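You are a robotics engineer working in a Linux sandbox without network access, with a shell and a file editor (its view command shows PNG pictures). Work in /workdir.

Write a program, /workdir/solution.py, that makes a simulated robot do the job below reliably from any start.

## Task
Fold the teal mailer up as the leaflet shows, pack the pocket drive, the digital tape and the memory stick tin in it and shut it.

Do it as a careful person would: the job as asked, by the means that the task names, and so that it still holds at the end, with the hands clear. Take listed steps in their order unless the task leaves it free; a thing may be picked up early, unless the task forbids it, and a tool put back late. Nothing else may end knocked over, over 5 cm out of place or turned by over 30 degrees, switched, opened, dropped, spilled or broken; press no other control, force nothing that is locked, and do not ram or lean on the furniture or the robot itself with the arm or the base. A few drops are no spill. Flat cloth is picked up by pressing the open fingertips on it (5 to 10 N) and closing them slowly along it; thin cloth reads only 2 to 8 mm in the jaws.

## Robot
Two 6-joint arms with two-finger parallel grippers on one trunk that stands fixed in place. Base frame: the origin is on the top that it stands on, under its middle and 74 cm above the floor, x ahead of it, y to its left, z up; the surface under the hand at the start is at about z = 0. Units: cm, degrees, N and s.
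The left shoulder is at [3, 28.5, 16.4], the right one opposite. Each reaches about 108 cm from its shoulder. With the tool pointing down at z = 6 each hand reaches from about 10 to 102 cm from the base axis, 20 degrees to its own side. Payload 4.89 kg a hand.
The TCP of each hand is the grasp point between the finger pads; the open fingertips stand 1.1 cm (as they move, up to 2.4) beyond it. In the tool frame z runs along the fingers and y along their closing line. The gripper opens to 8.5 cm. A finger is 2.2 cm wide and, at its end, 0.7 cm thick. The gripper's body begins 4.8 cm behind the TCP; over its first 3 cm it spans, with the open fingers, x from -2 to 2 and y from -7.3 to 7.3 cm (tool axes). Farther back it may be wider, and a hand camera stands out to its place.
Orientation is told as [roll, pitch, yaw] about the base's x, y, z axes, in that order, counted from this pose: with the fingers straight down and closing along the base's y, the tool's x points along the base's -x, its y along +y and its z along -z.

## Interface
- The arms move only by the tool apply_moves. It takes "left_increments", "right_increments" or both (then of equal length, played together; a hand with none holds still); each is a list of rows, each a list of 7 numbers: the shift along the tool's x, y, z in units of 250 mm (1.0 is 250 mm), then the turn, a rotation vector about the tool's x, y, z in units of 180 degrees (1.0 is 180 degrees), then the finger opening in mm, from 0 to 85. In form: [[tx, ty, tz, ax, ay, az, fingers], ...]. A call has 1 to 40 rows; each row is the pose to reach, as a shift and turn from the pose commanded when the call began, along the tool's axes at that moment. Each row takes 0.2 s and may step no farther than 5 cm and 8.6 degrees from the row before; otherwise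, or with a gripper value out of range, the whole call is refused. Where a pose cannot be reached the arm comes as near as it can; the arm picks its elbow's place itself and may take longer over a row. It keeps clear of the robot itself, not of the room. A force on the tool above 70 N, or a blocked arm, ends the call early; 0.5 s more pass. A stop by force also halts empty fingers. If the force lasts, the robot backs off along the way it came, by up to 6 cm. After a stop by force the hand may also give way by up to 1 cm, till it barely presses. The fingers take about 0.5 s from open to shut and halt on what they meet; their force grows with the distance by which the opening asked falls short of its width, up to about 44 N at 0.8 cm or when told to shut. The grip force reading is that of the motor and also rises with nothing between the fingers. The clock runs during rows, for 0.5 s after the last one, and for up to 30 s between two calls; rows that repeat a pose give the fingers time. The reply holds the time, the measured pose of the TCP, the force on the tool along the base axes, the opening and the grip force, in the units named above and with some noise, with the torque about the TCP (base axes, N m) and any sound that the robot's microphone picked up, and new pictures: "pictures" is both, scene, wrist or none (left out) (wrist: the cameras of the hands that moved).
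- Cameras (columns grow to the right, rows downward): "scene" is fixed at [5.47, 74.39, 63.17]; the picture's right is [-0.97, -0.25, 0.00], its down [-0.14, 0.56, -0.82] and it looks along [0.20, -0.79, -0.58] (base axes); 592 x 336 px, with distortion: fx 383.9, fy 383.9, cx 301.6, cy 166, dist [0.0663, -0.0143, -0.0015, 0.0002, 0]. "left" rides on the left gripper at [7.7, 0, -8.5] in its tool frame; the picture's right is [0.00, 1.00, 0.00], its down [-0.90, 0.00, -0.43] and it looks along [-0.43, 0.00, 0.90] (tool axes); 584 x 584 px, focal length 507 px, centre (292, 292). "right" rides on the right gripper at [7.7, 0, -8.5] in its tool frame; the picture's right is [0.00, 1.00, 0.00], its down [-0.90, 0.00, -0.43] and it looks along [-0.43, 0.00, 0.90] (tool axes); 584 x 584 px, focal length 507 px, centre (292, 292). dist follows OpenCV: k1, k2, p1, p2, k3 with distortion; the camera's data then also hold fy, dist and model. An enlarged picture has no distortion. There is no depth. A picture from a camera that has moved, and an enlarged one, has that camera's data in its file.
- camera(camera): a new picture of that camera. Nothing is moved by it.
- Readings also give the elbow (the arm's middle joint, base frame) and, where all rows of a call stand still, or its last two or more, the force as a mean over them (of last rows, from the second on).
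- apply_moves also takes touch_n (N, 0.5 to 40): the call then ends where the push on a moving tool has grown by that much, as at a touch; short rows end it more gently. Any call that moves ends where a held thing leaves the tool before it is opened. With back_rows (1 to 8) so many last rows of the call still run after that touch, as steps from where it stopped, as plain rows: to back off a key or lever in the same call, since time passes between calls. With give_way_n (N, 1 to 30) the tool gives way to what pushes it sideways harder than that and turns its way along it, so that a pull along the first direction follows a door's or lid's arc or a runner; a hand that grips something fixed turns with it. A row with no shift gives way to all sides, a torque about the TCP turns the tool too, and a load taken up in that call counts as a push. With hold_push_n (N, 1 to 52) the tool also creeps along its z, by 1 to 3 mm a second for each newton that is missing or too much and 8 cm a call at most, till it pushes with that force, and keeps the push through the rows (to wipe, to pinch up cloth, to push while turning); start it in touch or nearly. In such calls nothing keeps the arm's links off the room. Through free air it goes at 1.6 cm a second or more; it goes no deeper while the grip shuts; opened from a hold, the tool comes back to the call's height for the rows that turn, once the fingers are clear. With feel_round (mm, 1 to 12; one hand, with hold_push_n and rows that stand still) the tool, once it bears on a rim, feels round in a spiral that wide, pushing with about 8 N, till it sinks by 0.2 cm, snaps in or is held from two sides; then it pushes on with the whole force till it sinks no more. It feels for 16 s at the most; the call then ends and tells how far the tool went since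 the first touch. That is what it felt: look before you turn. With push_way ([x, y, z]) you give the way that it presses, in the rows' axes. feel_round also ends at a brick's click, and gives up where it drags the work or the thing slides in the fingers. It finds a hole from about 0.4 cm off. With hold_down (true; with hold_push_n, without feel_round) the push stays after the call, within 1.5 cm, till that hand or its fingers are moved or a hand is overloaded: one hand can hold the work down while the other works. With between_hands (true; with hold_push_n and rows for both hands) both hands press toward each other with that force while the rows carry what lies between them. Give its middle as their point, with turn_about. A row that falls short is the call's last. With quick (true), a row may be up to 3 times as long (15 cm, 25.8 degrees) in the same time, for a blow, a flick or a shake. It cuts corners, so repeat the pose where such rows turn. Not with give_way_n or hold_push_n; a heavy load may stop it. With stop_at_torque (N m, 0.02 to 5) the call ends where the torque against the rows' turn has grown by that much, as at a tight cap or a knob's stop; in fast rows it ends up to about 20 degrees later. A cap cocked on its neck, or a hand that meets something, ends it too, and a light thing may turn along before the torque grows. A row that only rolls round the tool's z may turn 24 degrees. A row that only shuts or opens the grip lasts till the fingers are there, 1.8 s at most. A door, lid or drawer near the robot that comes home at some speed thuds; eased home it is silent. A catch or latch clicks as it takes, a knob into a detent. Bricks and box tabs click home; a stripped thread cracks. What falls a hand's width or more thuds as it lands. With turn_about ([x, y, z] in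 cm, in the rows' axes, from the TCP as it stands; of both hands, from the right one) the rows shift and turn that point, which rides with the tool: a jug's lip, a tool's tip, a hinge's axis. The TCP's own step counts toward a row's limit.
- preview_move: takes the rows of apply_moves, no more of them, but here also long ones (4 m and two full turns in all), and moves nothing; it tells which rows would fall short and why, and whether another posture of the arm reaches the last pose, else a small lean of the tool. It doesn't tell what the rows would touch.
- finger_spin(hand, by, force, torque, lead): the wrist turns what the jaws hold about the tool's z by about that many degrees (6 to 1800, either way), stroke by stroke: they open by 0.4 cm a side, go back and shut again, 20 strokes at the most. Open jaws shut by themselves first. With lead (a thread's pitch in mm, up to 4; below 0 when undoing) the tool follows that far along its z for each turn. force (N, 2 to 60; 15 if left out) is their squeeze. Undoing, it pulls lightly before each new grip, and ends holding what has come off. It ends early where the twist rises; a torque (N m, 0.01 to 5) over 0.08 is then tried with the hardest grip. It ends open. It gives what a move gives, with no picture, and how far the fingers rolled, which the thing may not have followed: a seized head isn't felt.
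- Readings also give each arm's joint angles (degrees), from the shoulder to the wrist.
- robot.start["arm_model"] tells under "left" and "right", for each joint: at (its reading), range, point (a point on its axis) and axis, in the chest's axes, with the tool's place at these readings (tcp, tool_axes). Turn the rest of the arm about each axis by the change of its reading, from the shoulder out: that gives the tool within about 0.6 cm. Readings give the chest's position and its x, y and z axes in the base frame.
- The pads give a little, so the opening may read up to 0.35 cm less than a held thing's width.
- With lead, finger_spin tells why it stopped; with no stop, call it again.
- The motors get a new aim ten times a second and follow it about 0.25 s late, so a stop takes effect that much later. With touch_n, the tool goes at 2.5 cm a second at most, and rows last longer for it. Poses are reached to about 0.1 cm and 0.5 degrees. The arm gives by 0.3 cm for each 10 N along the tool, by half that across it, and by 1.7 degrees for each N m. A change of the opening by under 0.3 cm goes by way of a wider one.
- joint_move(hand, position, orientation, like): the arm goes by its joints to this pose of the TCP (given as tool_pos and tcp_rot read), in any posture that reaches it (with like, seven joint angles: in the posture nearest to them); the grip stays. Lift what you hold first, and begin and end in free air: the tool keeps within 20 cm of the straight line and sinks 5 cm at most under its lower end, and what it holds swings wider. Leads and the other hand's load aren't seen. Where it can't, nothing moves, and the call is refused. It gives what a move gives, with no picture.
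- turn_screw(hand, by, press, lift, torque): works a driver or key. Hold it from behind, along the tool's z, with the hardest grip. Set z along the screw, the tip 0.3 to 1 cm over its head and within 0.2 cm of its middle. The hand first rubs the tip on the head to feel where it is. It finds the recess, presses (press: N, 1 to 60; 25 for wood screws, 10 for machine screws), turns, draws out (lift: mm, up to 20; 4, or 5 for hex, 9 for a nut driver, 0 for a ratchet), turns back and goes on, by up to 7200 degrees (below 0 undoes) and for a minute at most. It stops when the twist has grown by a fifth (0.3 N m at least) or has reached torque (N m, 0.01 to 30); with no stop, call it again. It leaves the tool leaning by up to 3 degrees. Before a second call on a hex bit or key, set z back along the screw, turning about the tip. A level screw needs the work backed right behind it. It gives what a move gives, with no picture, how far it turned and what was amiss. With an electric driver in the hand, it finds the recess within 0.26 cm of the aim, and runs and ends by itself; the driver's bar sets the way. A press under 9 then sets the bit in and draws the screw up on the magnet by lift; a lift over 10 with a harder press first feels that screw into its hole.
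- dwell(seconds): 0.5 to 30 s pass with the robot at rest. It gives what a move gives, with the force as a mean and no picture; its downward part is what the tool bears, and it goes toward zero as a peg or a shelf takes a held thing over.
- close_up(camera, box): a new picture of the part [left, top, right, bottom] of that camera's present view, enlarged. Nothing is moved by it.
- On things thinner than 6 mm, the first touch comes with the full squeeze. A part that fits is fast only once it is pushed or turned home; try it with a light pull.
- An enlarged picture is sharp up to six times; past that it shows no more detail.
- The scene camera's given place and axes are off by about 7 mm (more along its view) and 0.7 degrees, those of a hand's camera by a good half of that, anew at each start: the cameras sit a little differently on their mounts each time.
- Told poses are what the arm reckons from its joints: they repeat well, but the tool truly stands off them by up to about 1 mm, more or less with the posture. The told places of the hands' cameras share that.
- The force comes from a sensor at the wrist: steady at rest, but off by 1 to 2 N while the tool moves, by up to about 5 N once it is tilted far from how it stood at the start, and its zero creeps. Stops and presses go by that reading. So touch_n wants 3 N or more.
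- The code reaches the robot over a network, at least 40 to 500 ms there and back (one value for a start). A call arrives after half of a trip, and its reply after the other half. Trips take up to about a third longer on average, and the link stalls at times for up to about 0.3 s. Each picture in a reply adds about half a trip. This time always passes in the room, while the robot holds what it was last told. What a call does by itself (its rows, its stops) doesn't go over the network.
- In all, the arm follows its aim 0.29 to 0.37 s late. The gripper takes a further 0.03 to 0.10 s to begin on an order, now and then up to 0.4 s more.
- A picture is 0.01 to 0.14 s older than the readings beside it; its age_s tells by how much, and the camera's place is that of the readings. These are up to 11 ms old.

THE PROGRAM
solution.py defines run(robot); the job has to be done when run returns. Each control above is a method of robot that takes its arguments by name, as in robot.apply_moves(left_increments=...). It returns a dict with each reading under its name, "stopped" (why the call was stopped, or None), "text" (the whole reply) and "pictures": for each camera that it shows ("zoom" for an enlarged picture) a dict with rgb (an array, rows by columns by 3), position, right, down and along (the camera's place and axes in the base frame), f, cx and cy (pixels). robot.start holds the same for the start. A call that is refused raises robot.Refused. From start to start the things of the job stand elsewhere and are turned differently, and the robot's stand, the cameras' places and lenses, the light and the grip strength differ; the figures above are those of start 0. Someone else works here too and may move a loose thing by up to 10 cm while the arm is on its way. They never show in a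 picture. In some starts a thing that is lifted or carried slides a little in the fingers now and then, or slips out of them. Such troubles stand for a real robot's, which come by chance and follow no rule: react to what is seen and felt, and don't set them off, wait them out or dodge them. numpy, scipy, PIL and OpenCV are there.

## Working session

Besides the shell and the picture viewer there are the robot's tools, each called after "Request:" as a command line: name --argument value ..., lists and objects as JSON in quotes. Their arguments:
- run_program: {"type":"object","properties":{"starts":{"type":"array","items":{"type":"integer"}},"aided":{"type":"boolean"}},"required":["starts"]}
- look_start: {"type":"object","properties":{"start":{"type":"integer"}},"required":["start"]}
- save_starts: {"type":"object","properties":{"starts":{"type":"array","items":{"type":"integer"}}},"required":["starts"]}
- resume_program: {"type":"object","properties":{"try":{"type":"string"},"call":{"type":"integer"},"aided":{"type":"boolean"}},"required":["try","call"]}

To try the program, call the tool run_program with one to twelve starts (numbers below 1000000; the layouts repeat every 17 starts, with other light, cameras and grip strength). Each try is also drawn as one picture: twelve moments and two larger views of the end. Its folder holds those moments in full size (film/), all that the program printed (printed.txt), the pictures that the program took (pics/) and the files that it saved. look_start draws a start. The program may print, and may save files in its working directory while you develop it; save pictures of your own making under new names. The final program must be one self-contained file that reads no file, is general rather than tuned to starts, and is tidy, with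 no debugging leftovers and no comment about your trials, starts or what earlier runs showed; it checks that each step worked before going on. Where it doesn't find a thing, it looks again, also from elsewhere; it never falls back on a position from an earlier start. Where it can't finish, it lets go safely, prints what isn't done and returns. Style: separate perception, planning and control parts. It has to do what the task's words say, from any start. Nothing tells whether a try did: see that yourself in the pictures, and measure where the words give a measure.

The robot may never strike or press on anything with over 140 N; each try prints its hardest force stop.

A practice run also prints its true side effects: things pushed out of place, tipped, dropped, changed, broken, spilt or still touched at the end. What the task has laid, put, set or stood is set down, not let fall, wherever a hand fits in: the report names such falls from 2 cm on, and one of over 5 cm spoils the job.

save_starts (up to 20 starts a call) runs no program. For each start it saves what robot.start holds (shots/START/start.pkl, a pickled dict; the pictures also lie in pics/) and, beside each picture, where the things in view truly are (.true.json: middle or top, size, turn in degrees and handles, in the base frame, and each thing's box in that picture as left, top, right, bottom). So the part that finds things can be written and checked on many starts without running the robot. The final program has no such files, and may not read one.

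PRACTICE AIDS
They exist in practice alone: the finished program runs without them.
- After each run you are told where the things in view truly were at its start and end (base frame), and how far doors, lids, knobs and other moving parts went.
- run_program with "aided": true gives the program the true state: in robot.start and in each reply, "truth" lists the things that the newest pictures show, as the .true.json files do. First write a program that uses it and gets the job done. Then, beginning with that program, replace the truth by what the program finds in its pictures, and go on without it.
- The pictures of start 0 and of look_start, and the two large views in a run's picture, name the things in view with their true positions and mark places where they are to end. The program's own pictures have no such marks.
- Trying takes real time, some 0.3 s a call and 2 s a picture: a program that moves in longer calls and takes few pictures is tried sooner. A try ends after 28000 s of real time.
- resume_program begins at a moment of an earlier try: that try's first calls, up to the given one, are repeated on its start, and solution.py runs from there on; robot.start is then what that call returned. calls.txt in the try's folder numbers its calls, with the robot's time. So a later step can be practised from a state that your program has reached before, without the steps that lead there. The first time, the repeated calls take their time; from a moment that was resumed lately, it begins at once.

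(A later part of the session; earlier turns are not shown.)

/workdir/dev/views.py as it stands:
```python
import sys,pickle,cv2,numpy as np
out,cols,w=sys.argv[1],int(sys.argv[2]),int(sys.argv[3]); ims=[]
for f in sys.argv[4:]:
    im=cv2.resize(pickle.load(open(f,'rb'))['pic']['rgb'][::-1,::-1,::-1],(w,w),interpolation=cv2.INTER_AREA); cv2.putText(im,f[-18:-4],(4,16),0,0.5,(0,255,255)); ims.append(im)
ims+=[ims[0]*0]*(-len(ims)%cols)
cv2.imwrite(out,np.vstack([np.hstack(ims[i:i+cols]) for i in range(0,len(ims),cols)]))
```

Request:
run_program --starts '[0,2,13,3,5,8,10,14]' --aided true

```text
start 0: the program ran to its end; ended at 31 s after 22 calls; force stops 0; side effects: none; picture: runs/032_start0/film.png
truly, at the start (base frame, cm): teal mailer middle [21.9, 10.4, 0.2], turned 161.0 degrees; pocket drive middle [56.3, -11.6, 1.3], turned 145.0 degrees; teal mailer inside top [21.8, 10.0, 0.3], turned 161.0 degrees; digital tape middle [51.3, -18.6, 1.3], turned 145.0 degrees; memory stick tin middle [46.5, -25.5, 1.4], turned 145.0 degrees; outgoing tray middle [51.3, -18.6, 0.5], turned 145.0 degrees; teal mailer left front ear middle [36.7, 15.4, 0.2], turned to -0.0 degrees (shut 90.0, open 0.0); teal mailer left inner wall middle [41.9, 3.5, 0.2], turned to 0.0 degrees (shut 90.0, open 0.0); teal mailer left wall top middle [38.3, 4.7, 0.2], turned to 0.0 degrees (shut 90.0, open 0.0); teal mailer left outer wall middle [34.6, 6.0, 0.2], turned to 0.0 degrees (shut 90.0, open 0.0); teal mailer front wall middle [25.1, 19.6, 0.2], turned to 0.0 degrees (shut 90.0, open 0.0); orange t-shirt middle [36.0, -47.3, 4.0], its own corners (two of the hem, then the upper outer ends) [[30.6, -41.3, 0.7], [37.2, -45.4, 0.6], [30.2, -55.4, 0.6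], [36.9, -37.8, 0.8]], the middle of its top edge [38.7, -57.5, 0.7], 17% lying open; teal mailer left back ear middle [30.4, -2.6, 0.2], turned to 0.0 degrees (shut 90.0, open 0.0); shirt basket middle [34.6, -47.4, 3.0], turned 135.0 degrees
truly, at the end (base frame, cm): teal mailer middle [21.9, 10.4, 0.2], turned 161.0 degrees; pocket drive middle [56.3, -11.6, 1.3], turned 145.0 degrees; teal mailer inside top [21.8, 10.0, 0.3], turned 161.0 degrees; digital tape middle [51.3, -18.6, 1.3], turned 145.0 degrees; memory stick tin middle [46.5, -25.5, 1.4], turned 145.0 degrees; outgoing tray middle [51.3, -18.6, 0.5], turned 145.0 degrees; teal mailer left inner wall middle [41.9, 3.5, 0.2], turned to 0.0 degrees (shut 90.0, open 0.0); teal mailer left wall top middle [38.3, 4.7, 0.2], turned to 0.0 degrees (shut 90.0, open 0.0); teal mailer left back ear middle [30.4, -2.6, 0.2], turned to 0.0 degrees (shut 90.0, open 0.0); teal mailer left outer wall middle [34.6, 6.0, 0.2], turned to 0.0 degrees (shut 90.0, open 0.0); teal mailer left lid wing middle [26.3, -11.5, 0.2], turned to 0.0 degrees (shut 90.0, open 0.0); teal mailer left front ear middle [36.7, 15.4, 0.2], turned to -0.0 degrees (shut 90.0, open 0.0); teal mailer front wall middle [25.1, 19.6, 0.2], turned to 0.0 degrees (shut 90.0, open 0.0); teal mailer back wall middle [18.7, 1.3, 0.2], turned to -0.0 degrees (shut 90.0, open 0.0); teal mailer lid middle [15.6, -7.7, 0.2], turned to -0.0 degrees (shut 90.0, open 0.0); teal mailer right front ear middle [13.5, 23.5, 0.2], turned to -0.0 degrees (shut 90.0, open 0.0)
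truly, parts that move: teal mailer left front ear turns from 90 (shut) to 0 (open) degrees: -0 at the start, -0 to -0 on the way, -0 at the end; teal mailer left inner wall turns from 90 (shut) to 0 (open) degrees: 0 at the start, 0 to 0 on the way, 0 at the end; teal mailer left wall top turns from 90 (shut) to 0 (open) degrees: 0 at the start, 0 to 0 on the way, 0 at the end; teal mailer left outer wall turns from 90 (shut) to 0 (open) degrees: 0 at the start, 0 to 0 on the way, 0 at the end; teal mailer front wall turns from 90 (shut) to 0 (open) degrees: 0 at the start, 0 to 0 on the way, 0 at the end; teal mailer left back ear turns from 90 (shut) to 0 (open) degrees: 0 at the start, 0 to 0 on the way, 0 at the end; teal mailer left lid wing turns from 90 (shut) to 0 (open) degrees: 0 at the start, 0 to 0 on the way, 0 at the end; teal mailer lid turns from 90 (shut) to 0 (open) degrees: -0 at the start, -0 to -0 on the way, -0 at the end

start 2: the program ran to its end; ended at 27 s after 22 calls; force stops 0; side effects: none; picture: runs/032_start2/film.png
truly, at the start (base frame, cm): teal mailer middle [28.4, 5.2, 0.2], turned 122.0 degrees; pocket drive middle [58.5, -13.4, 1.3], turned 133.0 degrees; teal mailer inside top [28.1, 5.0, 0.3], turned 122.0 degrees; digital tape middle [52.3, -19.3, 1.3], turned 133.0 degrees; memory stick tin middle [46.2, -25.1, 1.4], turned 133.0 degrees; teal mailer left front ear middle [43.0, 0.0, 0.2], turned to -0.0 degrees (shut 90.0, open 0.0); teal mailer front wall middle [36.6, 10.4, 0.2], turned to 0.0 degrees (shut 90.0, open 0.0); outgoing tray middle [52.3, -19.3, 0.5], turned 133.0 degrees; orange t-shirt middle [36.0, -47.3, 4.0], its own corners (two of the hem, then the upper outer ends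) [[30.6, -41.3, 0.7], [37.3, -45.4, 0.6], [30.2, -55.4, 0.6], [36.9, -37.8, 0.8]], the middle of its top edge [38.7, -57.5, 0.7], 17% lying open; teal mailer right front ear middle [30.0, 20.7, 0.2], turned to -0.0 degrees (shut 90.0, open 0.0); teal mailer left inner wall middle [39.7, -12.6, 0.2], turned to 0.0 degrees (shut 90.0, open 0.0); shirt basket middle [34.6, -47.4, 3.0], turned 135.0 degrees; teal mailer left outer wall middle [35.5, -6.1, 0.2], turned to 0.0 degrees (shut 90.0, open 0.0); teal mailer left wall top middle [37.6, -9.4, 0.2], turned to 0.0 degrees (shut 90.0, open 0.0); teal mailer right outer wall middle [21.3, 16.6, 0.2], turned to 0.0 degrees (shut 90.0, open 0.0); teal mailer left back ear middle [26.8, -10.2, 0.2], turned to 0.0 degrees (shut 90.0, open 0.0)
truly, at the end (base frame, cm): teal mailer middle [28.4, 5.2, 0.2], turned 122.0 degrees; pocket drive middle [58.5, -13.4, 1.3], turned 133.0 degrees; teal mailer inside top [28.1, 5.0, 0.3], turned 122.0 degrees; digital tape middle [52.3, -19.3, 1.3], turned 133.0 degrees; memory stick tin middle [46.2, -25.1, 1.4], turned 133.0 degrees; outgoing tray middle [52.3, -19.3, 0.5], turned 133.0 degrees; teal mailer left inner wall middle [39.7, -12.6, 0.2], turned to 0.0 degrees (shut 90.0, open 0.0); teal mailer left front ear middle [43.0, 0.0, 0.2], turned to -0.0 degrees (shut 90.0, open 0.0); teal mailer left wall top middle [37.6, -9.4, 0.2], turned to 0.0 degrees (shut 90.0, open 0.0); teal mailer left outer wall middle [35.5, -6.1, 0.2], turned to 0.0 degrees (shut 90.0, open 0.0); teal mailer left back ear middle [26.8, -10.2, 0.2], turned to 0.0 degrees (shut 90.0, open 0.0); teal mailer front wall middle [36.6, 10.4, 0.2], turned to 0.0 degrees (shut 90.0, open 0.0); teal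 mailer right front ear middle [30.0, 20.7, 0.2], turned to -0.0 degrees (shut 90.0, open 0.0); teal mailer right outer wall middle [21.3, 16.6, 0.2], turned to 0.0 degrees (shut 90.0, open 0.0); teal mailer right wall top middle [19.2, 19.9, 0.2], turned to 0.0 degrees (shut 90.0, open 0.0); teal mailer right inner wall middle [17.1, 23.1, 0.2], turned to 0.0 degrees (shut 90.0, open 0.0)
truly, parts that move: teal mailer left front ear turns from 90 (shut) to 0 (open) degrees: -0 at the start, -0 to -0 on the way, -0 at the end; teal mailer front wall turns from 90 (shut) to 0 (open) degrees: 0 at the start, 0 to 0 on the way, 0 at the end; teal mailer right front ear turns from 90 (shut) to 0 (open) degrees: -0 at the start, -0 to -0 on the way, -0 at the end; teal mailer left inner wall turns from 90 (shut) to 0 (open) degrees: 0 at the start, 0 to 0 on the way, 0 at the end; teal mailer left outer wall turns from 90 (shut) to 0 (open) degrees: 0 at the start, 0 to 0 on the way, 0 at the end; teal mailer left wall top turns from 90 (shut) to 0 (open) degrees: 0 at the start, 0 to 0 on the way, 0 at the end; teal mailer right outer wall turns from 90 (shut) to 0 (open) degrees: 0 at the start, 0 to 0 on the way, 0 at the end; teal mailer left back ear turns from 90 (shut) to 0 (open) degrees: 0 at the start, 0 to 0 on the way, 0 at the end

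start 13: the program ran to its end; ended at 33 s after 22 calls; force stops 0; side effects: none; picture: runs/032_start13/film.png
truly, at the start (base frame, cm): teal mailer middle [17.7, 6.3, 0.2], turned 133.0 degrees; pocket drive middle [53.3, -15.2, 1.3], turned 125.0 degrees; teal mailer inside top [17.4, 6.0, 0.3], turned 133.0 degrees; digital tape middle [46.3, -20.2, 1.3], turned 125.0 degrees; memory stick tin middle [39.5, -25.0, 1.4], turned 125.0 degrees; outgoing tray middle [46.3, -20.2, 0.5], turned 125.0 degrees; teal mailer left front ear middle [33.0, 3.8, 0.2], turned to -0.0 degrees (shut 90.0, open 0.0); orange t-shirt middle [30.7, -48.3, 3.9], its own corners (two of the hem, then the upper outer ends) [[24.8, -42.5, 0.7], [31.8, -46.2, 0.6], [25.5, -56.7, 0.6], [30.8, -38.7, 0.8]], the middle of its top edge [34.3, -58.2, 0.7], 17% lying open; shirt basket middle [29.4, -48.4, 3.0], turned 140.0 degrees; teal mailer left inner wall middle [32.0, -9.2, 0.2], turned to 0.0 degrees (shut 90.0, open 0.0); teal mailer left wall top middle [29.4, -6.4, 0.2], turned to 0.0 degrees (shut 90.0, open 0.0); teal mailer front wall middle [24.8, 12.9, 0.2], turned to 0.0 degrees (shut 90.0, open 0.0); teal mailer left outer wall middle [26.8, -3.5, 0.2], turned to 0.0 degrees (shut 90.0, open 0.0)
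truly, at the end (base frame, cm): teal mailer middle [17.7, 6.3, 0.2], turned 133.0 degrees; pocket drive middle [53.3, -15.2, 1.3], turned 125.0 degrees; teal mailer inside top [17.4, 6.0, 0.3], turned 133.0 degrees; digital tape middle [46.3, -20.2, 1.3], turned 125.0 degrees; memory stick tin middle [39.5, -25.0, 1.4], turned 125.0 degrees; outgoing tray middle [46.3, -20.2, 0.5], turned 125.0 degrees; teal mailer left inner wall middle [32.0, -9.2, 0.2], turned to 0.0 degrees (shut 90.0, open 0.0); teal mailer left wall top middle [29.4, -6.4, 0.2], turned to 0.0 degrees (shut 90.0, open 0.0); teal mailer left front ear middle [33.0, 3.8, 0.2], turned to -0.0 degrees (shut 90.0, open 0.0); teal mailer left outer wall middle [26.8, -3.5, 0.2], turned to 0.0 degrees (shut 90.0, open 0.0); teal mailer left back ear middle [19.0, -9.2, 0.2], turned to 0.0 degrees (shut 90.0, open 0.0); teal mailer front wall middle [24.8, 12.9, 0.2], turned to 0.0 degrees (shut 90.0, open 0.0); teal mailer right front ear middle [16.4, 21.8, 0.2], turned to -0.0 degrees (shut 90.0, open 0.0); orange t-shirt middle [30.7, -48.3, 3.9], its own corners (two of the hem, then the upper outer ends) [[24.8, -42.5, 0.7], [31.8, -46.2, 0.6], [25.5, -56.7, 0.6], [30.8, -38.7, 0.8]], the middle of its top edge [34.3, -58.2, 0.7], 17% lying open; shirt basket middle [29.4, -48.4, 3.0], turned 140.0 degrees; teal mailer left lid wing middle [11.3, -15.2, 0.2], turned to 0.0 degrees (shut 90.0, open 0.0)
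truly, parts that move: teal mailer left front ear turns from 90 (shut) to 0 (open) degrees: -0 at the start, -0 to -0 on the way, -0 at the end; teal mailer left inner wall turns from 90 (shut) to 0 (open) degrees: 0 at the start, 0 to 0 on the way, 0 at the end; teal mailer left wall top turns from 90 (shut) to 0 (open) degrees: 0 at the start, 0 to 0 on the way, 0 at the end; teal mailer front wall turns from 90 (shut) to 0 (open) degrees: 0 at the start, 0 to 0 on the way, 0 at the end; teal mailer left outer wall turns from 90 (shut) to 0 (open) degrees: 0 at the start, 0 to 0 on the way, 0 at the end; teal mailer left back ear turns from 90 (shut) to 0 (open) degrees: 0 at the start, 0 to 0 on the way, 0 at the end; teal mailer right front ear turns from 90 (shut) to 0 (open) degrees: -0 at the start, -0 to -0 on the way, -0 at the end; teal mailer left lid wing turns from 90 (shut) to 0 (open) degrees: 0 at the start, 0 to 0 on the way, 0 at the end

start 3: the program ran to its end; ended at 26 s after 22 calls; force stops 0; side effects: none; picture: runs/032_start3/film.png
truly, at the start (base frame, cm): teal mailer middle [15.0, -7.1, 0.2], turned -110.0 degrees; pocket drive middle [8.1, 26.2, 1.3], turned -89.0 degrees; teal mailer inside top [15.4, -7.2, 0.3], turned -110.0 degrees; digital tape middle [16.7, 26.3, 1.3], turned -89.0 degrees; memory stick tin middle [25.1, 26.4, 1.4], turned -89.0 degrees; teal mailer left lid wing middle [37.0, -3.1, 0.2], turned to 0.0 degrees (shut 90.0, open 0.0); leaflet middle [62.2, -11.3, 13.3], turned -89.0 degrees; teal mailer left back ear middle [28.2, 1.1, 0.2], turned to 0.0 degrees (shut 90.0, open 0.0); teal mailer left inner wall middle [22.3, 12.7, 0.2], turned to 0.0 degrees (shut 90.0, open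 0.0); orange t-shirt middle [48.0, 38.9, 4.0], its own corners (two of the hem, then the upper outer ends) [[47.6, 30.8, 0.7], [45.7, 38.4, 0.6], [57.8, 40.5, 0.6], [40.7, 32.8, 0.8]], the middle of its top edge [53.3, 48.1, 0.7], 17% lying open; teal mailer left wall top middle [21.0, 9.1, 0.2], turned to 0.0 degrees (shut 90.0, open 0.0); teal mailer tuck flap middle [41.7, -16.9, 0.2], turned to -0.0 degrees (shut 90.0, open 0.0); teal mailer lid middle [33.1, -13.7, 0.2], turned to -0.0 degrees (shut 90.0, open 0.0); teal mailer left outer wall middle [19.7, 5.5, 0.2], turned to 0.0 degrees (shut 90.0, open 0.0); shirt basket middle [49.0, 38.0, 3.0], turned -90.0 degrees; teal mailer back wall middle [24.2, -10.4, 0.2], turned to -0.0 degrees (shut 90.0, open 0.0)
truly, at the end (base frame, cm): teal mailer middle [15.0, -7.1, 0.2], turned -110.0 degrees; pocket drive middle [8.1, 26.2, 1.3], turned -89.0 degrees; teal mailer inside top [15.4, -7.2, 0.3], turned -110.0 degrees; digital tape middle [16.7, 26.3, 1.3], turned -89.0 degrees; memory stick tin middle [25.1, 26.4, 1.4], turned -89.0 degrees; outgoing tray middle [16.7, 26.3, 0.5], turned -89.0 degrees; teal mailer left front ear middle [10.3, 7.7, 0.2], turned to -0.0 degrees (shut 90.0, open 0.0); teal mailer left inner wall middle [22.3, 12.7, 0.2], turned to 0.0 degrees (shut 90.0, open 0.0); teal mailer left wall top middle [21.0, 9.1, 0.2], turned to 0.0 degrees (shut 90.0, open 0.0); teal mailer left outer wall middle [19.7, 5.5, 0.2], turned to 0.0 degrees (shut 90.0, open 0.0); teal mailer front wall middle [6.0, -3.7, 0.2], turned to 0.0 degrees (shut 90.0, open 0.0); teal mailer left back ear middle [28.2, 1.1, 0.2], turned to 0.0 degrees (shut 90.0, open 0.0); teal mailer right lid wing middle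 [29.2, -24.4, 0.2], turned to 0.0 degrees (shut 90.0, open 0.0); teal mailer tuck flap middle [41.7, -16.9, 0.2], turned to -0.0 degrees (shut 90.0, open 0.0); teal mailer lid middle [33.1, -13.7, 0.2], turned to -0.0 degrees (shut 90.0, open 0.0); teal mailer right back ear middle [19.8, -21.9, 0.2], turned to 0.0 degrees (shut 90.0, open 0.0)
truly, parts that move: teal mailer left lid wing turns from 90 (shut) to 0 (open) degrees: 0 at the start, 0 to 0 on the way, 0 at the end; teal mailer left back ear turns from 90 (shut) to 0 (open) degrees: 0 at the start, 0 to 0 on the way, 0 at the end; teal mailer left inner wall turns from 90 (shut) to 0 (open) degrees: 0 at the start, 0 to 0 on the way, 0 at the end; teal mailer left wall top turns from 90 (shut) to 0 (open) degrees: 0 at the start, 0 to 0 on the way, 0 at the end; teal mailer tuck flap turns from 90 (shut) to 0 (open) degrees: -0 at the start, -0 to -0 on the way, -0 at the end; teal mailer lid turns from 90 (shut) to 0 (open) degrees: -0 at the start, -0 to -0 on the way, -0 at the end; teal mailer left outer wall turns from 90 (shut) to 0 (open) degrees: 0 at the start, 0 to 0 on the way, 0 at the end; teal mailer back wall turns from 90 (shut) to 0 (open) degrees: -0 at the start, -0 to -0 on the way, -0 at the end

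start 5: the program ran to its end; ended at 27 s after 22 calls; force stops 0; side effects: none; picture: runs/032_start5/film.png
truly, at the start (base frame, cm): teal mailer middle [17.7, -5.7, 0.2], turned -60.0 degrees; pocket drive middle [8.1, 27.9, 1.3], turned -88.0 degrees; teal mailer inside top [18.1, -5.4, 0.3], turned -60.0 degrees; digital tape middle [16.7, 28.2, 1.3], turned -88.0 degrees; memory stick tin middle [25.1, 28.5, 1.4], turned -88.0 degrees; orange t-shirt middle [48.0, 38.9, 4.0], its own corners (two of the hem, then the upper outer ends) [[47.6, 30.8, 0.7], [45.7, 38.4, 0.6], [57.8, 40.5, 0.6], [40.7, 32.8, 0.8]], the middle of its top edge [53.3, 48.1, 0.7], 17% lying open; shirt basket middle [49.0, 38.0, 3.0], turned -90.0 degrees; teal mailer lid middle [34.3, 4.1, 0.2], turned to -0.0 degrees (shut 90.0, open 0.0); teal mailer tuck flap middle [42.2, 8.7, 0.2], turned to -0.0 degrees (shut 90.0, open 0.0); teal mailer right lid wing middle [40.1, -5.7, 0.2], turned to 0.0 degrees (shut 90.0, open 0.0); teal mailer back wall middle [26.1, -0.7, 0.2], turned to -0.0 degrees (shut 90.0, open 0.0); teal mailer left lid wing middle [28.6, 13.9, 0.2], turned to 0.0 degrees (shut 90.0, open 0.0); teal mailer right back ear middle [32.2, -11.4, 0.2], turned to 0.0 degrees (shut 90.0, open 0.0); leaflet middle [62.5, -10.9, 13.3], turned -91.0 degrees; teal mailer left back ear middle [19.8, 9.8, 0.2], turned to 0.0 degrees (shut 90.0, open 0.0); teal mailer right outer wall middle [24.5, -17.2, 0.2], turned to 0.0 degrees (shut 90.0, open 0.0)
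truly, at the end (base frame, cm): teal mailer middle [17.7, -5.7, 0.2], turned -60.0 degrees; pocket drive middle [8.1, 27.9, 1.3], turned -88.0 degrees; teal mailer inside top [18.1, -5.4, 0.3], turned -60.0 degrees; digital tape middle [16.7, 28.2, 1.3], turned -88.0 degrees; memory stick tin middle [25.1, 28.5, 1.4], turned -88.0 degrees; outgoing tray middle [16.7, 28.2, 0.5], turned -88.0 degrees; teal mailer left inner wall middle [7.1, 12.6, 0.2], turned to 0.0 degrees (shut 90.0, open 0.0); teal mailer left wall top middle [9.0, 9.3, 0.2], turned to 0.0 degrees (shut 90.0, open 0.0); teal mailer left back ear middle [19.8, 9.8, 0.2], turned to 0.0 degrees (shut 90.0, open 0.0); teal mailer left outer wall middle [10.9, 5.9, 0.2], turned to 0.0 degrees (shut 90.0, open 0.0); teal mailer left lid wing middle [28.6, 13.9, 0.2], turned to 0.0 degrees (shut 90.0, open 0.0); teal mailer back wall middle [26.1, -0.7, 0.2], turned to -0.0 degrees (shut 90.0, open 0.0); teal mailer right inner wall middle [28.4, -23.9, 0.2], turned to 0.0 degrees (shut 90.0, open 0.0); teal mailer right wall top middle [26.4, -20.6, 0.2], turned to 0.0 degrees (shut 90.0, open 0.0); teal mailer lid middle [34.3, 4.1, 0.2], turned to -0.0 degrees (shut 90.0, open 0.0); teal mailer right back ear middle [32.2, -11.4, 0.2], turned to 0.0 degrees (shut 90.0, open 0.0)
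truly, parts that move: teal mailer lid turns from 90 (shut) to 0 (open) degrees: -0 at the start, -0 to -0 on the way, -0 at the end; teal mailer tuck flap turns from 90 (shut) to 0 (open) degrees: -0 at the start, -0 to -0 on the way, -0 at the end; teal mailer right lid wing turns from 90 (shut) to 0 (open) degrees: 0 at the start, 0 to 0 on the way, 0 at the end; teal mailer back wall turns from 90 (shut) to 0 (open) degrees: -0 at the start, -0 to -0 on the way, -0 at the end; teal mailer left lid wing turns from 90 (shut) to 0 (open) degrees: 0 at the start, 0 to 0 on the way, 0 at the end; teal mailer right back ear turns from 90 (shut) to 0 (open) degrees: 0 at the start, 0 to 0 on the way, 0 at the end; teal mailer left back ear turns from 90 (shut) to 0 (open) degrees: 0 at the start, 0 to 0 on the way, 0 at the end; teal mailer right outer wall turns from 90 (shut) to 0 (open) degrees: 0 at the start, 0 to 0 on the way, 0 at the end

start 8: the program ran to its end; ended at 27 s after 22 calls; force stops 0; side effects: none; picture: runs/032_start8/film.png
truly, at the start (base frame, cm): teal mailer middle [15.8, -12.8, 0.2], turned -79.0 degrees; pocket drive middle [8.3, 27.4, 1.3], turned -101.0 degrees; teal mailer inside top [16.2, -12.7, 0.3], turned -79.0 degrees; digital tape middle [16.8, 25.8, 1.3], turned -101.0 degrees; memory stick tin middle [25.0, 24.2, 1.4], turned -101.0 degrees; leaflet middle [62.0, -6.1, 13.3], turned -89.0 degrees; teal mailer tuck flap middle [43.7, -7.5, 0.2], turned to -0.0 degrees (shut 90.0, open 0.0); teal mailer left lid wing middle [32.7, 1.9, 0.2], turned to 0.0 degrees (shut 90.0, open 0.0); teal mailer lid middle [34.7, -9.2, 0.2], turned to -0.0 degrees (shut 90.0, open 0.0); teal mailer left back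 ear middle [23.0, 1.0, 0.2], turned to 0.0 degrees (shut 90.0, open 0.0); teal mailer right lid wing middle [36.9, -20.4, 0.2], turned to 0.0 degrees (shut 90.0, open 0.0); teal mailer back wall middle [25.4, -11.0, 0.2], turned to -0.0 degrees (shut 90.0, open 0.0); teal mailer right back ear middle [27.5, -23.1, 0.2], turned to 0.0 degrees (shut 90.0, open 0.0); orange t-shirt middle [48.0, 38.9, 4.0], its own corners (two of the hem, then the upper outer ends) [[47.6, 30.8, 0.7], [45.7, 38.4, 0.6], [57.8, 40.5, 0.6], [40.7, 32.8, 0.8]], the middle of its top edge [53.3, 48.1, 0.7], 17% lying open; teal mailer left outer wall middle [13.3, 0.4, 0.2], turned to 0.0 degrees (shut 90.0, open 0.0); shirt basket middle [49.0, 38.0, 3.0], turned -90.0 degrees
truly, at the end (base frame, cm): teal mailer middle [15.8, -12.8, 0.2], turned -79.0 degrees; pocket drive middle [8.3, 27.4, 1.3], turned -101.0 degrees; teal mailer inside top [16.2, -12.7, 0.3], turned -79.0 degrees; digital tape middle [16.8, 25.8, 1.3], turned -101.0 degrees; memory stick tin middle [25.0, 24.2, 1.4], turned -101.0 degrees; outgoing tray middle [16.8, 25.8, 0.5], turned -101.0 degrees; teal mailer left inner wall middle [11.9, 8.0, 0.2], turned to 0.0 degrees (shut 90.0, open 0.0); teal mailer left wall top middle [12.6, 4.2, 0.2], turned to 0.0 degrees (shut 90.0, open 0.0); teal mailer left outer wall middle [13.3, 0.4, 0.2], turned to 0.0 degrees (shut 90.0, open 0.0); teal mailer left back ear middle [23.0, 1.0, 0.2], turned to 0.0 degrees (shut 90.0, open 0.0); teal mailer right lid wing middle [36.9, -20.4, 0.2], turned to 0.0 degrees (shut 90.0, open 0.0); teal mailer right back ear middle [27.5, -23.1, 0.2], turned to 0.0 degrees (shut 90.0, open 0.0); teal mailer left lid wing middle [32.7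, 1.9, 0.2], turned to 0.0 degrees (shut 90.0, open 0.0); teal mailer lid middle [34.7, -9.2, 0.2], turned to -0.0 degrees (shut 90.0, open 0.0); teal mailer back wall middle [25.4, -11.0, 0.2], turned to -0.0 degrees (shut 90.0, open 0.0); teal mailer right outer wall middle [18.3, -26.0, 0.2], turned to 0.0 degrees (shut 90.0, open 0.0)
truly, parts that move: teal mailer tuck flap turns from 90 (shut) to 0 (open) degrees: -0 at the start, -0 to -0 on the way, -0 at the end; teal mailer left lid wing turns from 90 (shut) to 0 (open) degrees: 0 at the start, 0 to 0 on the way, 0 at the end; teal mailer lid turns from 90 (shut) to 0 (open) degrees: -0 at the start, -0 to -0 on the way, -0 at the end; teal mailer left back ear turns from 90 (shut) to 0 (open) degrees: 0 at the start, 0 to 0 on the way, 0 at the end; teal mailer right lid wing turns from 90 (shut) to 0 (open) degrees: 0 at the start, 0 to 0 on the way, 0 at the end; teal mailer back wall turns from 90 (shut) to 0 (open) degrees: -0 at the start, -0 to -0 on the way, -0 at the end; teal mailer right back ear turns from 90 (shut) to 0 (open) degrees: 0 at the start, 0 to 0 on the way, 0 at the end; teal mailer left outer wall turns from 90 (shut) to 0 (open) degrees: 0 at the start, 0 to 0 on the way, 0 at the end

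start 10: the program ran to its end; ended at 28 s after 22 calls; force stops 0; side effects: none; picture: runs/032_start10/film.png
truly, at the start (base frame, cm): teal mailer middle [19.5, -13.2, 0.2], turned -55.0 degrees; pocket drive middle [8.8, 25.8, 1.3], turned -91.0 degrees; teal mailer inside top [19.8, -13.0, 0.3], turned -55.0 degrees; digital tape middle [17.4, 25.7, 1.3], turned -91.0 degrees; memory stick tin middle [25.8, 25.6, 1.4], turned -91.0 degrees; orange t-shirt middle [48.0, 38.9, 4.0], its own corners (two of the hem, then the upper outer ends) [[47.6, 30.8, 0.7], [45.7, 38.4, 0.6], [57.8, 40.5, 0.6], [40.7, 32.8, 0.8]], the middle of its top edge [53.3, 48.1, 0.7], 17% lying open; shirt basket middle [49.0, 38.0, 3.0], turned -90.0 degrees; leaflet middle [61.1, -14.6, 13.3], turned -93.0 degrees; teal mailer tuck flap middle [42.7, 3.2, 0.2], turned to -0.0 degrees (shut 90.0, open 0.0); teal mailer right lid wing middle [41.8, -11.4, 0.2], turned to 0.0 degrees (shut 90.0, open 0.0); teal mailer lid middle [35.2, -2.1, 0.2], turned to -0.0 degrees (shut 90.0, open 0.0); teal mailer left lid wing middle [28.7, 7.2, 0.2], turned to 0.0 degrees (shut 90.0, open 0.0); teal mailer back wall middle [27.5, -7.6, 0.2], turned to -0.0 degrees (shut 90.0, open 0.0); teal mailer right back ear middle [34.4, -17.7, 0.2], turned to 0.0 degrees (shut 90.0, open 0.0); teal mailer left back ear middle [20.3, 2.3, 0.2], turned to 0.0 degrees (shut 90.0, open 0.0)
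truly, at the end (base frame, cm): teal mailer middle [19.5, -13.2, 0.2], turned -55.0 degrees; pocket drive middle [8.8, 25.8, 1.3], turned -91.0 degrees; teal mailer inside top [19.8, -13.0, 0.3], turned -55.0 degrees; digital tape middle [17.4, 25.7, 1.3], turned -91.0 degrees; memory stick tin middle [25.8, 25.6, 1.4], turned -91.0 degrees; outgoing tray middle [17.4, 25.7, 0.5], turned -91.0 degrees; teal mailer left inner wall middle [7.4, 4.1, 0.2], turned to 0.0 degrees (shut 90.0, open 0.0); teal mailer left wall top middle [9.6, 0.9, 0.2], turned to 0.0 degrees (shut 90.0, open 0.0); teal mailer left back ear middle [20.3, 2.3, 0.2], turned to 0.0 degrees (shut 90.0, open 0.0); teal mailer left lid wing middle [28.7, 7.2, 0.2], turned to 0.0 degrees (shut 90.0, open 0.0); teal mailer left outer wall middle [11.8, -2.2, 0.2], turned to 0.0 degrees (shut 90.0, open 0.0); teal mailer right back ear middle [34.4, -17.7, 0.2], turned to 0.0 degrees (shut 90.0, open 0.0); teal mailer left front ear middle [4.6, -8.7, 0.2], turned to -0.0 degrees (shut 90.0, open 0.0); teal mailer right wall top middle [29.5, -27.3, 0.2], turned to 0.0 degrees (shut 90.0, open 0.0); teal mailer right inner wall middle [31.7, -30.5, 0.2], turned to 0.0 degrees (shut 90.0, open 0.0); teal mailer right outer wall middle [27.2, -24.2, 0.2], turned to 0.0 degrees (shut 90.0, open 0.0)
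truly, parts that move: teal mailer tuck flap turns from 90 (shut) to 0 (open) degrees: -0 at the start, -0 to -0 on the way, -0 at the end; teal mailer right lid wing turns from 90 (shut) to 0 (open) degrees: 0 at the start, 0 to 0 on the way, 0 at the end; teal mailer lid turns from 90 (shut) to 0 (open) degrees: -0 at the start, -0 to -0 on the way, -0 at the end; teal mailer left lid wing turns from 90 (shut) to 0 (open) degrees: 0 at the start, 0 to 0 on the way, 0 at the end; teal mailer back wall turns from 90 (shut) to 0 (open) degrees: -0 at the start, -0 to -0 on the way, -0 at the end; teal mailer right back ear turns from 90 (shut) to 0 (open) degrees: 0 at the start, 0 to 0 on the way, 0 at the end; teal mailer left back ear turns from 90 (shut) to 0 (open) degrees: 0 at the start, 0 to 0 on the way, 0 at the end; teal mailer right outer wall turns from 90 (shut) to 0 (open) degrees: 0 at the start, 0 to 0 on the way, 0 at the end

start 14: the program ran to its end; ended at 27 s after 22 calls; force stops 0; side effects: none; picture: runs/032_start14/film.png
truly, at the start (base frame, cm): teal mailer middle [16.9, -8.0, 0.2], turned -102.0 degrees; pocket drive middle [9.9, 25.3, 1.3], turned -93.0 degrees; teal mailer inside top [17.3, -8.1, 0.3], turned -102.0 degrees; digital tape middle [18.5, 24.9, 1.3], turned -93.0 degrees; memory stick tin middle [26.9, 24.5, 1.4], turned -93.0 degrees; orange t-shirt middle [48.0, 38.9, 4.0], its own corners (two of the hem, then the upper outer ends) [[47.6, 30.8, 0.7], [45.7, 38.4, 0.6], [57.8, 40.5, 0.6], [40.7, 32.8, 0.8]], the middle of its top edge [53.3, 48.1, 0.7], 17% lying open; leaflet middle [61.7, -14.9, 13.3], turned -92.0 degrees; shirt basket middle [49.0, 38.0, 3.0], turned -90.0 degrees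; teal mailer left lid wing middle [38.1, -0.8, 0.2], turned to 0.0 degrees (shut 90.0, open 0.0); teal mailer tuck flap middle [44.7, -13.8, 0.2], turned to -0.0 degrees (shut 90.0, open 0.0); teal mailer lid middle [35.7, -11.9, 0.2], turned to -0.0 degrees (shut 90.0, open 0.0); teal mailer left back ear middle [28.8, 2.1, 0.2], turned to 0.0 degrees (shut 90.0, open 0.0); teal mailer back wall middle [26.4, -10.0, 0.2], turned to -0.0 degrees (shut 90.0, open 0.0); teal mailer right lid wing middle [33.4, -23.1, 0.2], turned to 0.0 degrees (shut 90.0, open 0.0); teal mailer left outer wall middle [19.6, 5.1, 0.2], turned to 0.0 degrees (shut 90.0, open 0.0); teal mailer left wall top middle [20.4, 8.9, 0.2], turned to 0.0 degrees (shut 90.0, open 0.0)
truly, at the end (base frame, cm): teal mailer middle [16.9, -8.0, 0.2], turned -102.0 degrees; pocket drive middle [9.9, 25.3, 1.3], turned -93.0 degrees; teal mailer inside top [17.3, -8.1, 0.3], turned -102.0 degrees; digital tape middle [18.5, 24.9, 1.3], turned -93.0 degrees; memory stick tin middle [26.9, 24.5, 1.4], turned -93.0 degrees; outgoing tray middle [18.5, 24.9, 0.5], turned -93.0 degrees; teal mailer left inner wall middle [21.2, 12.7, 0.2], turned to 0.0 degrees (shut 90.0, open 0.0); teal mailer left front ear middle [10.0, 6.0, 0.2], turned to -0.0 degrees (shut 90.0, open 0.0); teal mailer left wall top middle [20.4, 8.9, 0.2], turned to 0.0 degrees (shut 90.0, open 0.0); teal mailer left outer wall middle [19.6, 5.1, 0.2], turned to 0.0 degrees (shut 90.0, open 0.0); teal mailer left back ear middle [28.8, 2.1, 0.2], turned to 0.0 degrees (shut 90.0, open 0.0); teal mailer front wall middle [7.4, -6.0, 0.2], turned to 0.0 degrees (shut 90.0, open 0.0); teal mailer right lid wing middle [33.4, -23.1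, 0.2], turned to 0.0 degrees (shut 90.0, open 0.0); teal mailer lid middle [35.7, -11.9, 0.2], turned to -0.0 degrees (shut 90.0, open 0.0); teal mailer right back ear middle [23.7, -21.9, 0.2], turned to 0.0 degrees (shut 90.0, open 0.0); teal mailer tuck flap middle [44.7, -13.8, 0.2], turned to -0.0 degrees (shut 90.0, open 0.0)
truly, parts that move: teal mailer left lid wing turns from 90 (shut) to 0 (open) degrees: 0 at the start, 0 to 0 on the way, 0 at the end; teal mailer tuck flap turns from 90 (shut) to 0 (open) degrees: -0 at the start, -0 to -0 on the way, -0 at the end; teal mailer lid turns from 90 (shut) to 0 (open) degrees: -0 at the start, -0 to -0 on the way, -0 at the end; teal mailer left back ear turns from 90 (shut) to 0 (open) degrees: 0 at the start, 0 to 0 on the way, 0 at the end; teal mailer back wall turns from 90 (shut) to 0 (open) degrees: -0 at the start, -0 to -0 on the way, -0 at the end; teal mailer right lid wing turns from 90 (shut) to 0 (open) degrees: 0 at the start, 0 to 0 on the way, 0 at the end; teal mailer left outer wall turns from 90 (shut) to 0 (open) degrees: 0 at the start, 0 to 0 on the way, 0 at the end; teal mailer left wall top turns from 90 (shut) to 0 (open) degrees: 0 at the start, 0 to 0 on the way, 0 at the end
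```

```bash
cd /workdir; grep -h -i "reach\|short\|could not" runs/032_*/log.txt | cut -c1-200 | head; ls runs/032_start0/view*; python dev/views.py tmp/v.png 4 340 runs/032_start{0,13,3,8,10,14}/view0{12,22}.pkl
```

```text
runs/032_start0/view002.pkl
runs/032_start0/view003.pkl
runs/032_start0/view005.pkl
runs/032_start0/view006.pkl
runs/032_start0/view008.pkl
runs/032_start0/view009.pkl
runs/032_start0/view012.pkl
runs/032_start0/view014.pkl
runs/032_start0/view016.pkl
runs/032_start0/view018.pkl
runs/032_start0/view020.pkl
runs/032_start0/view022.pkl
```

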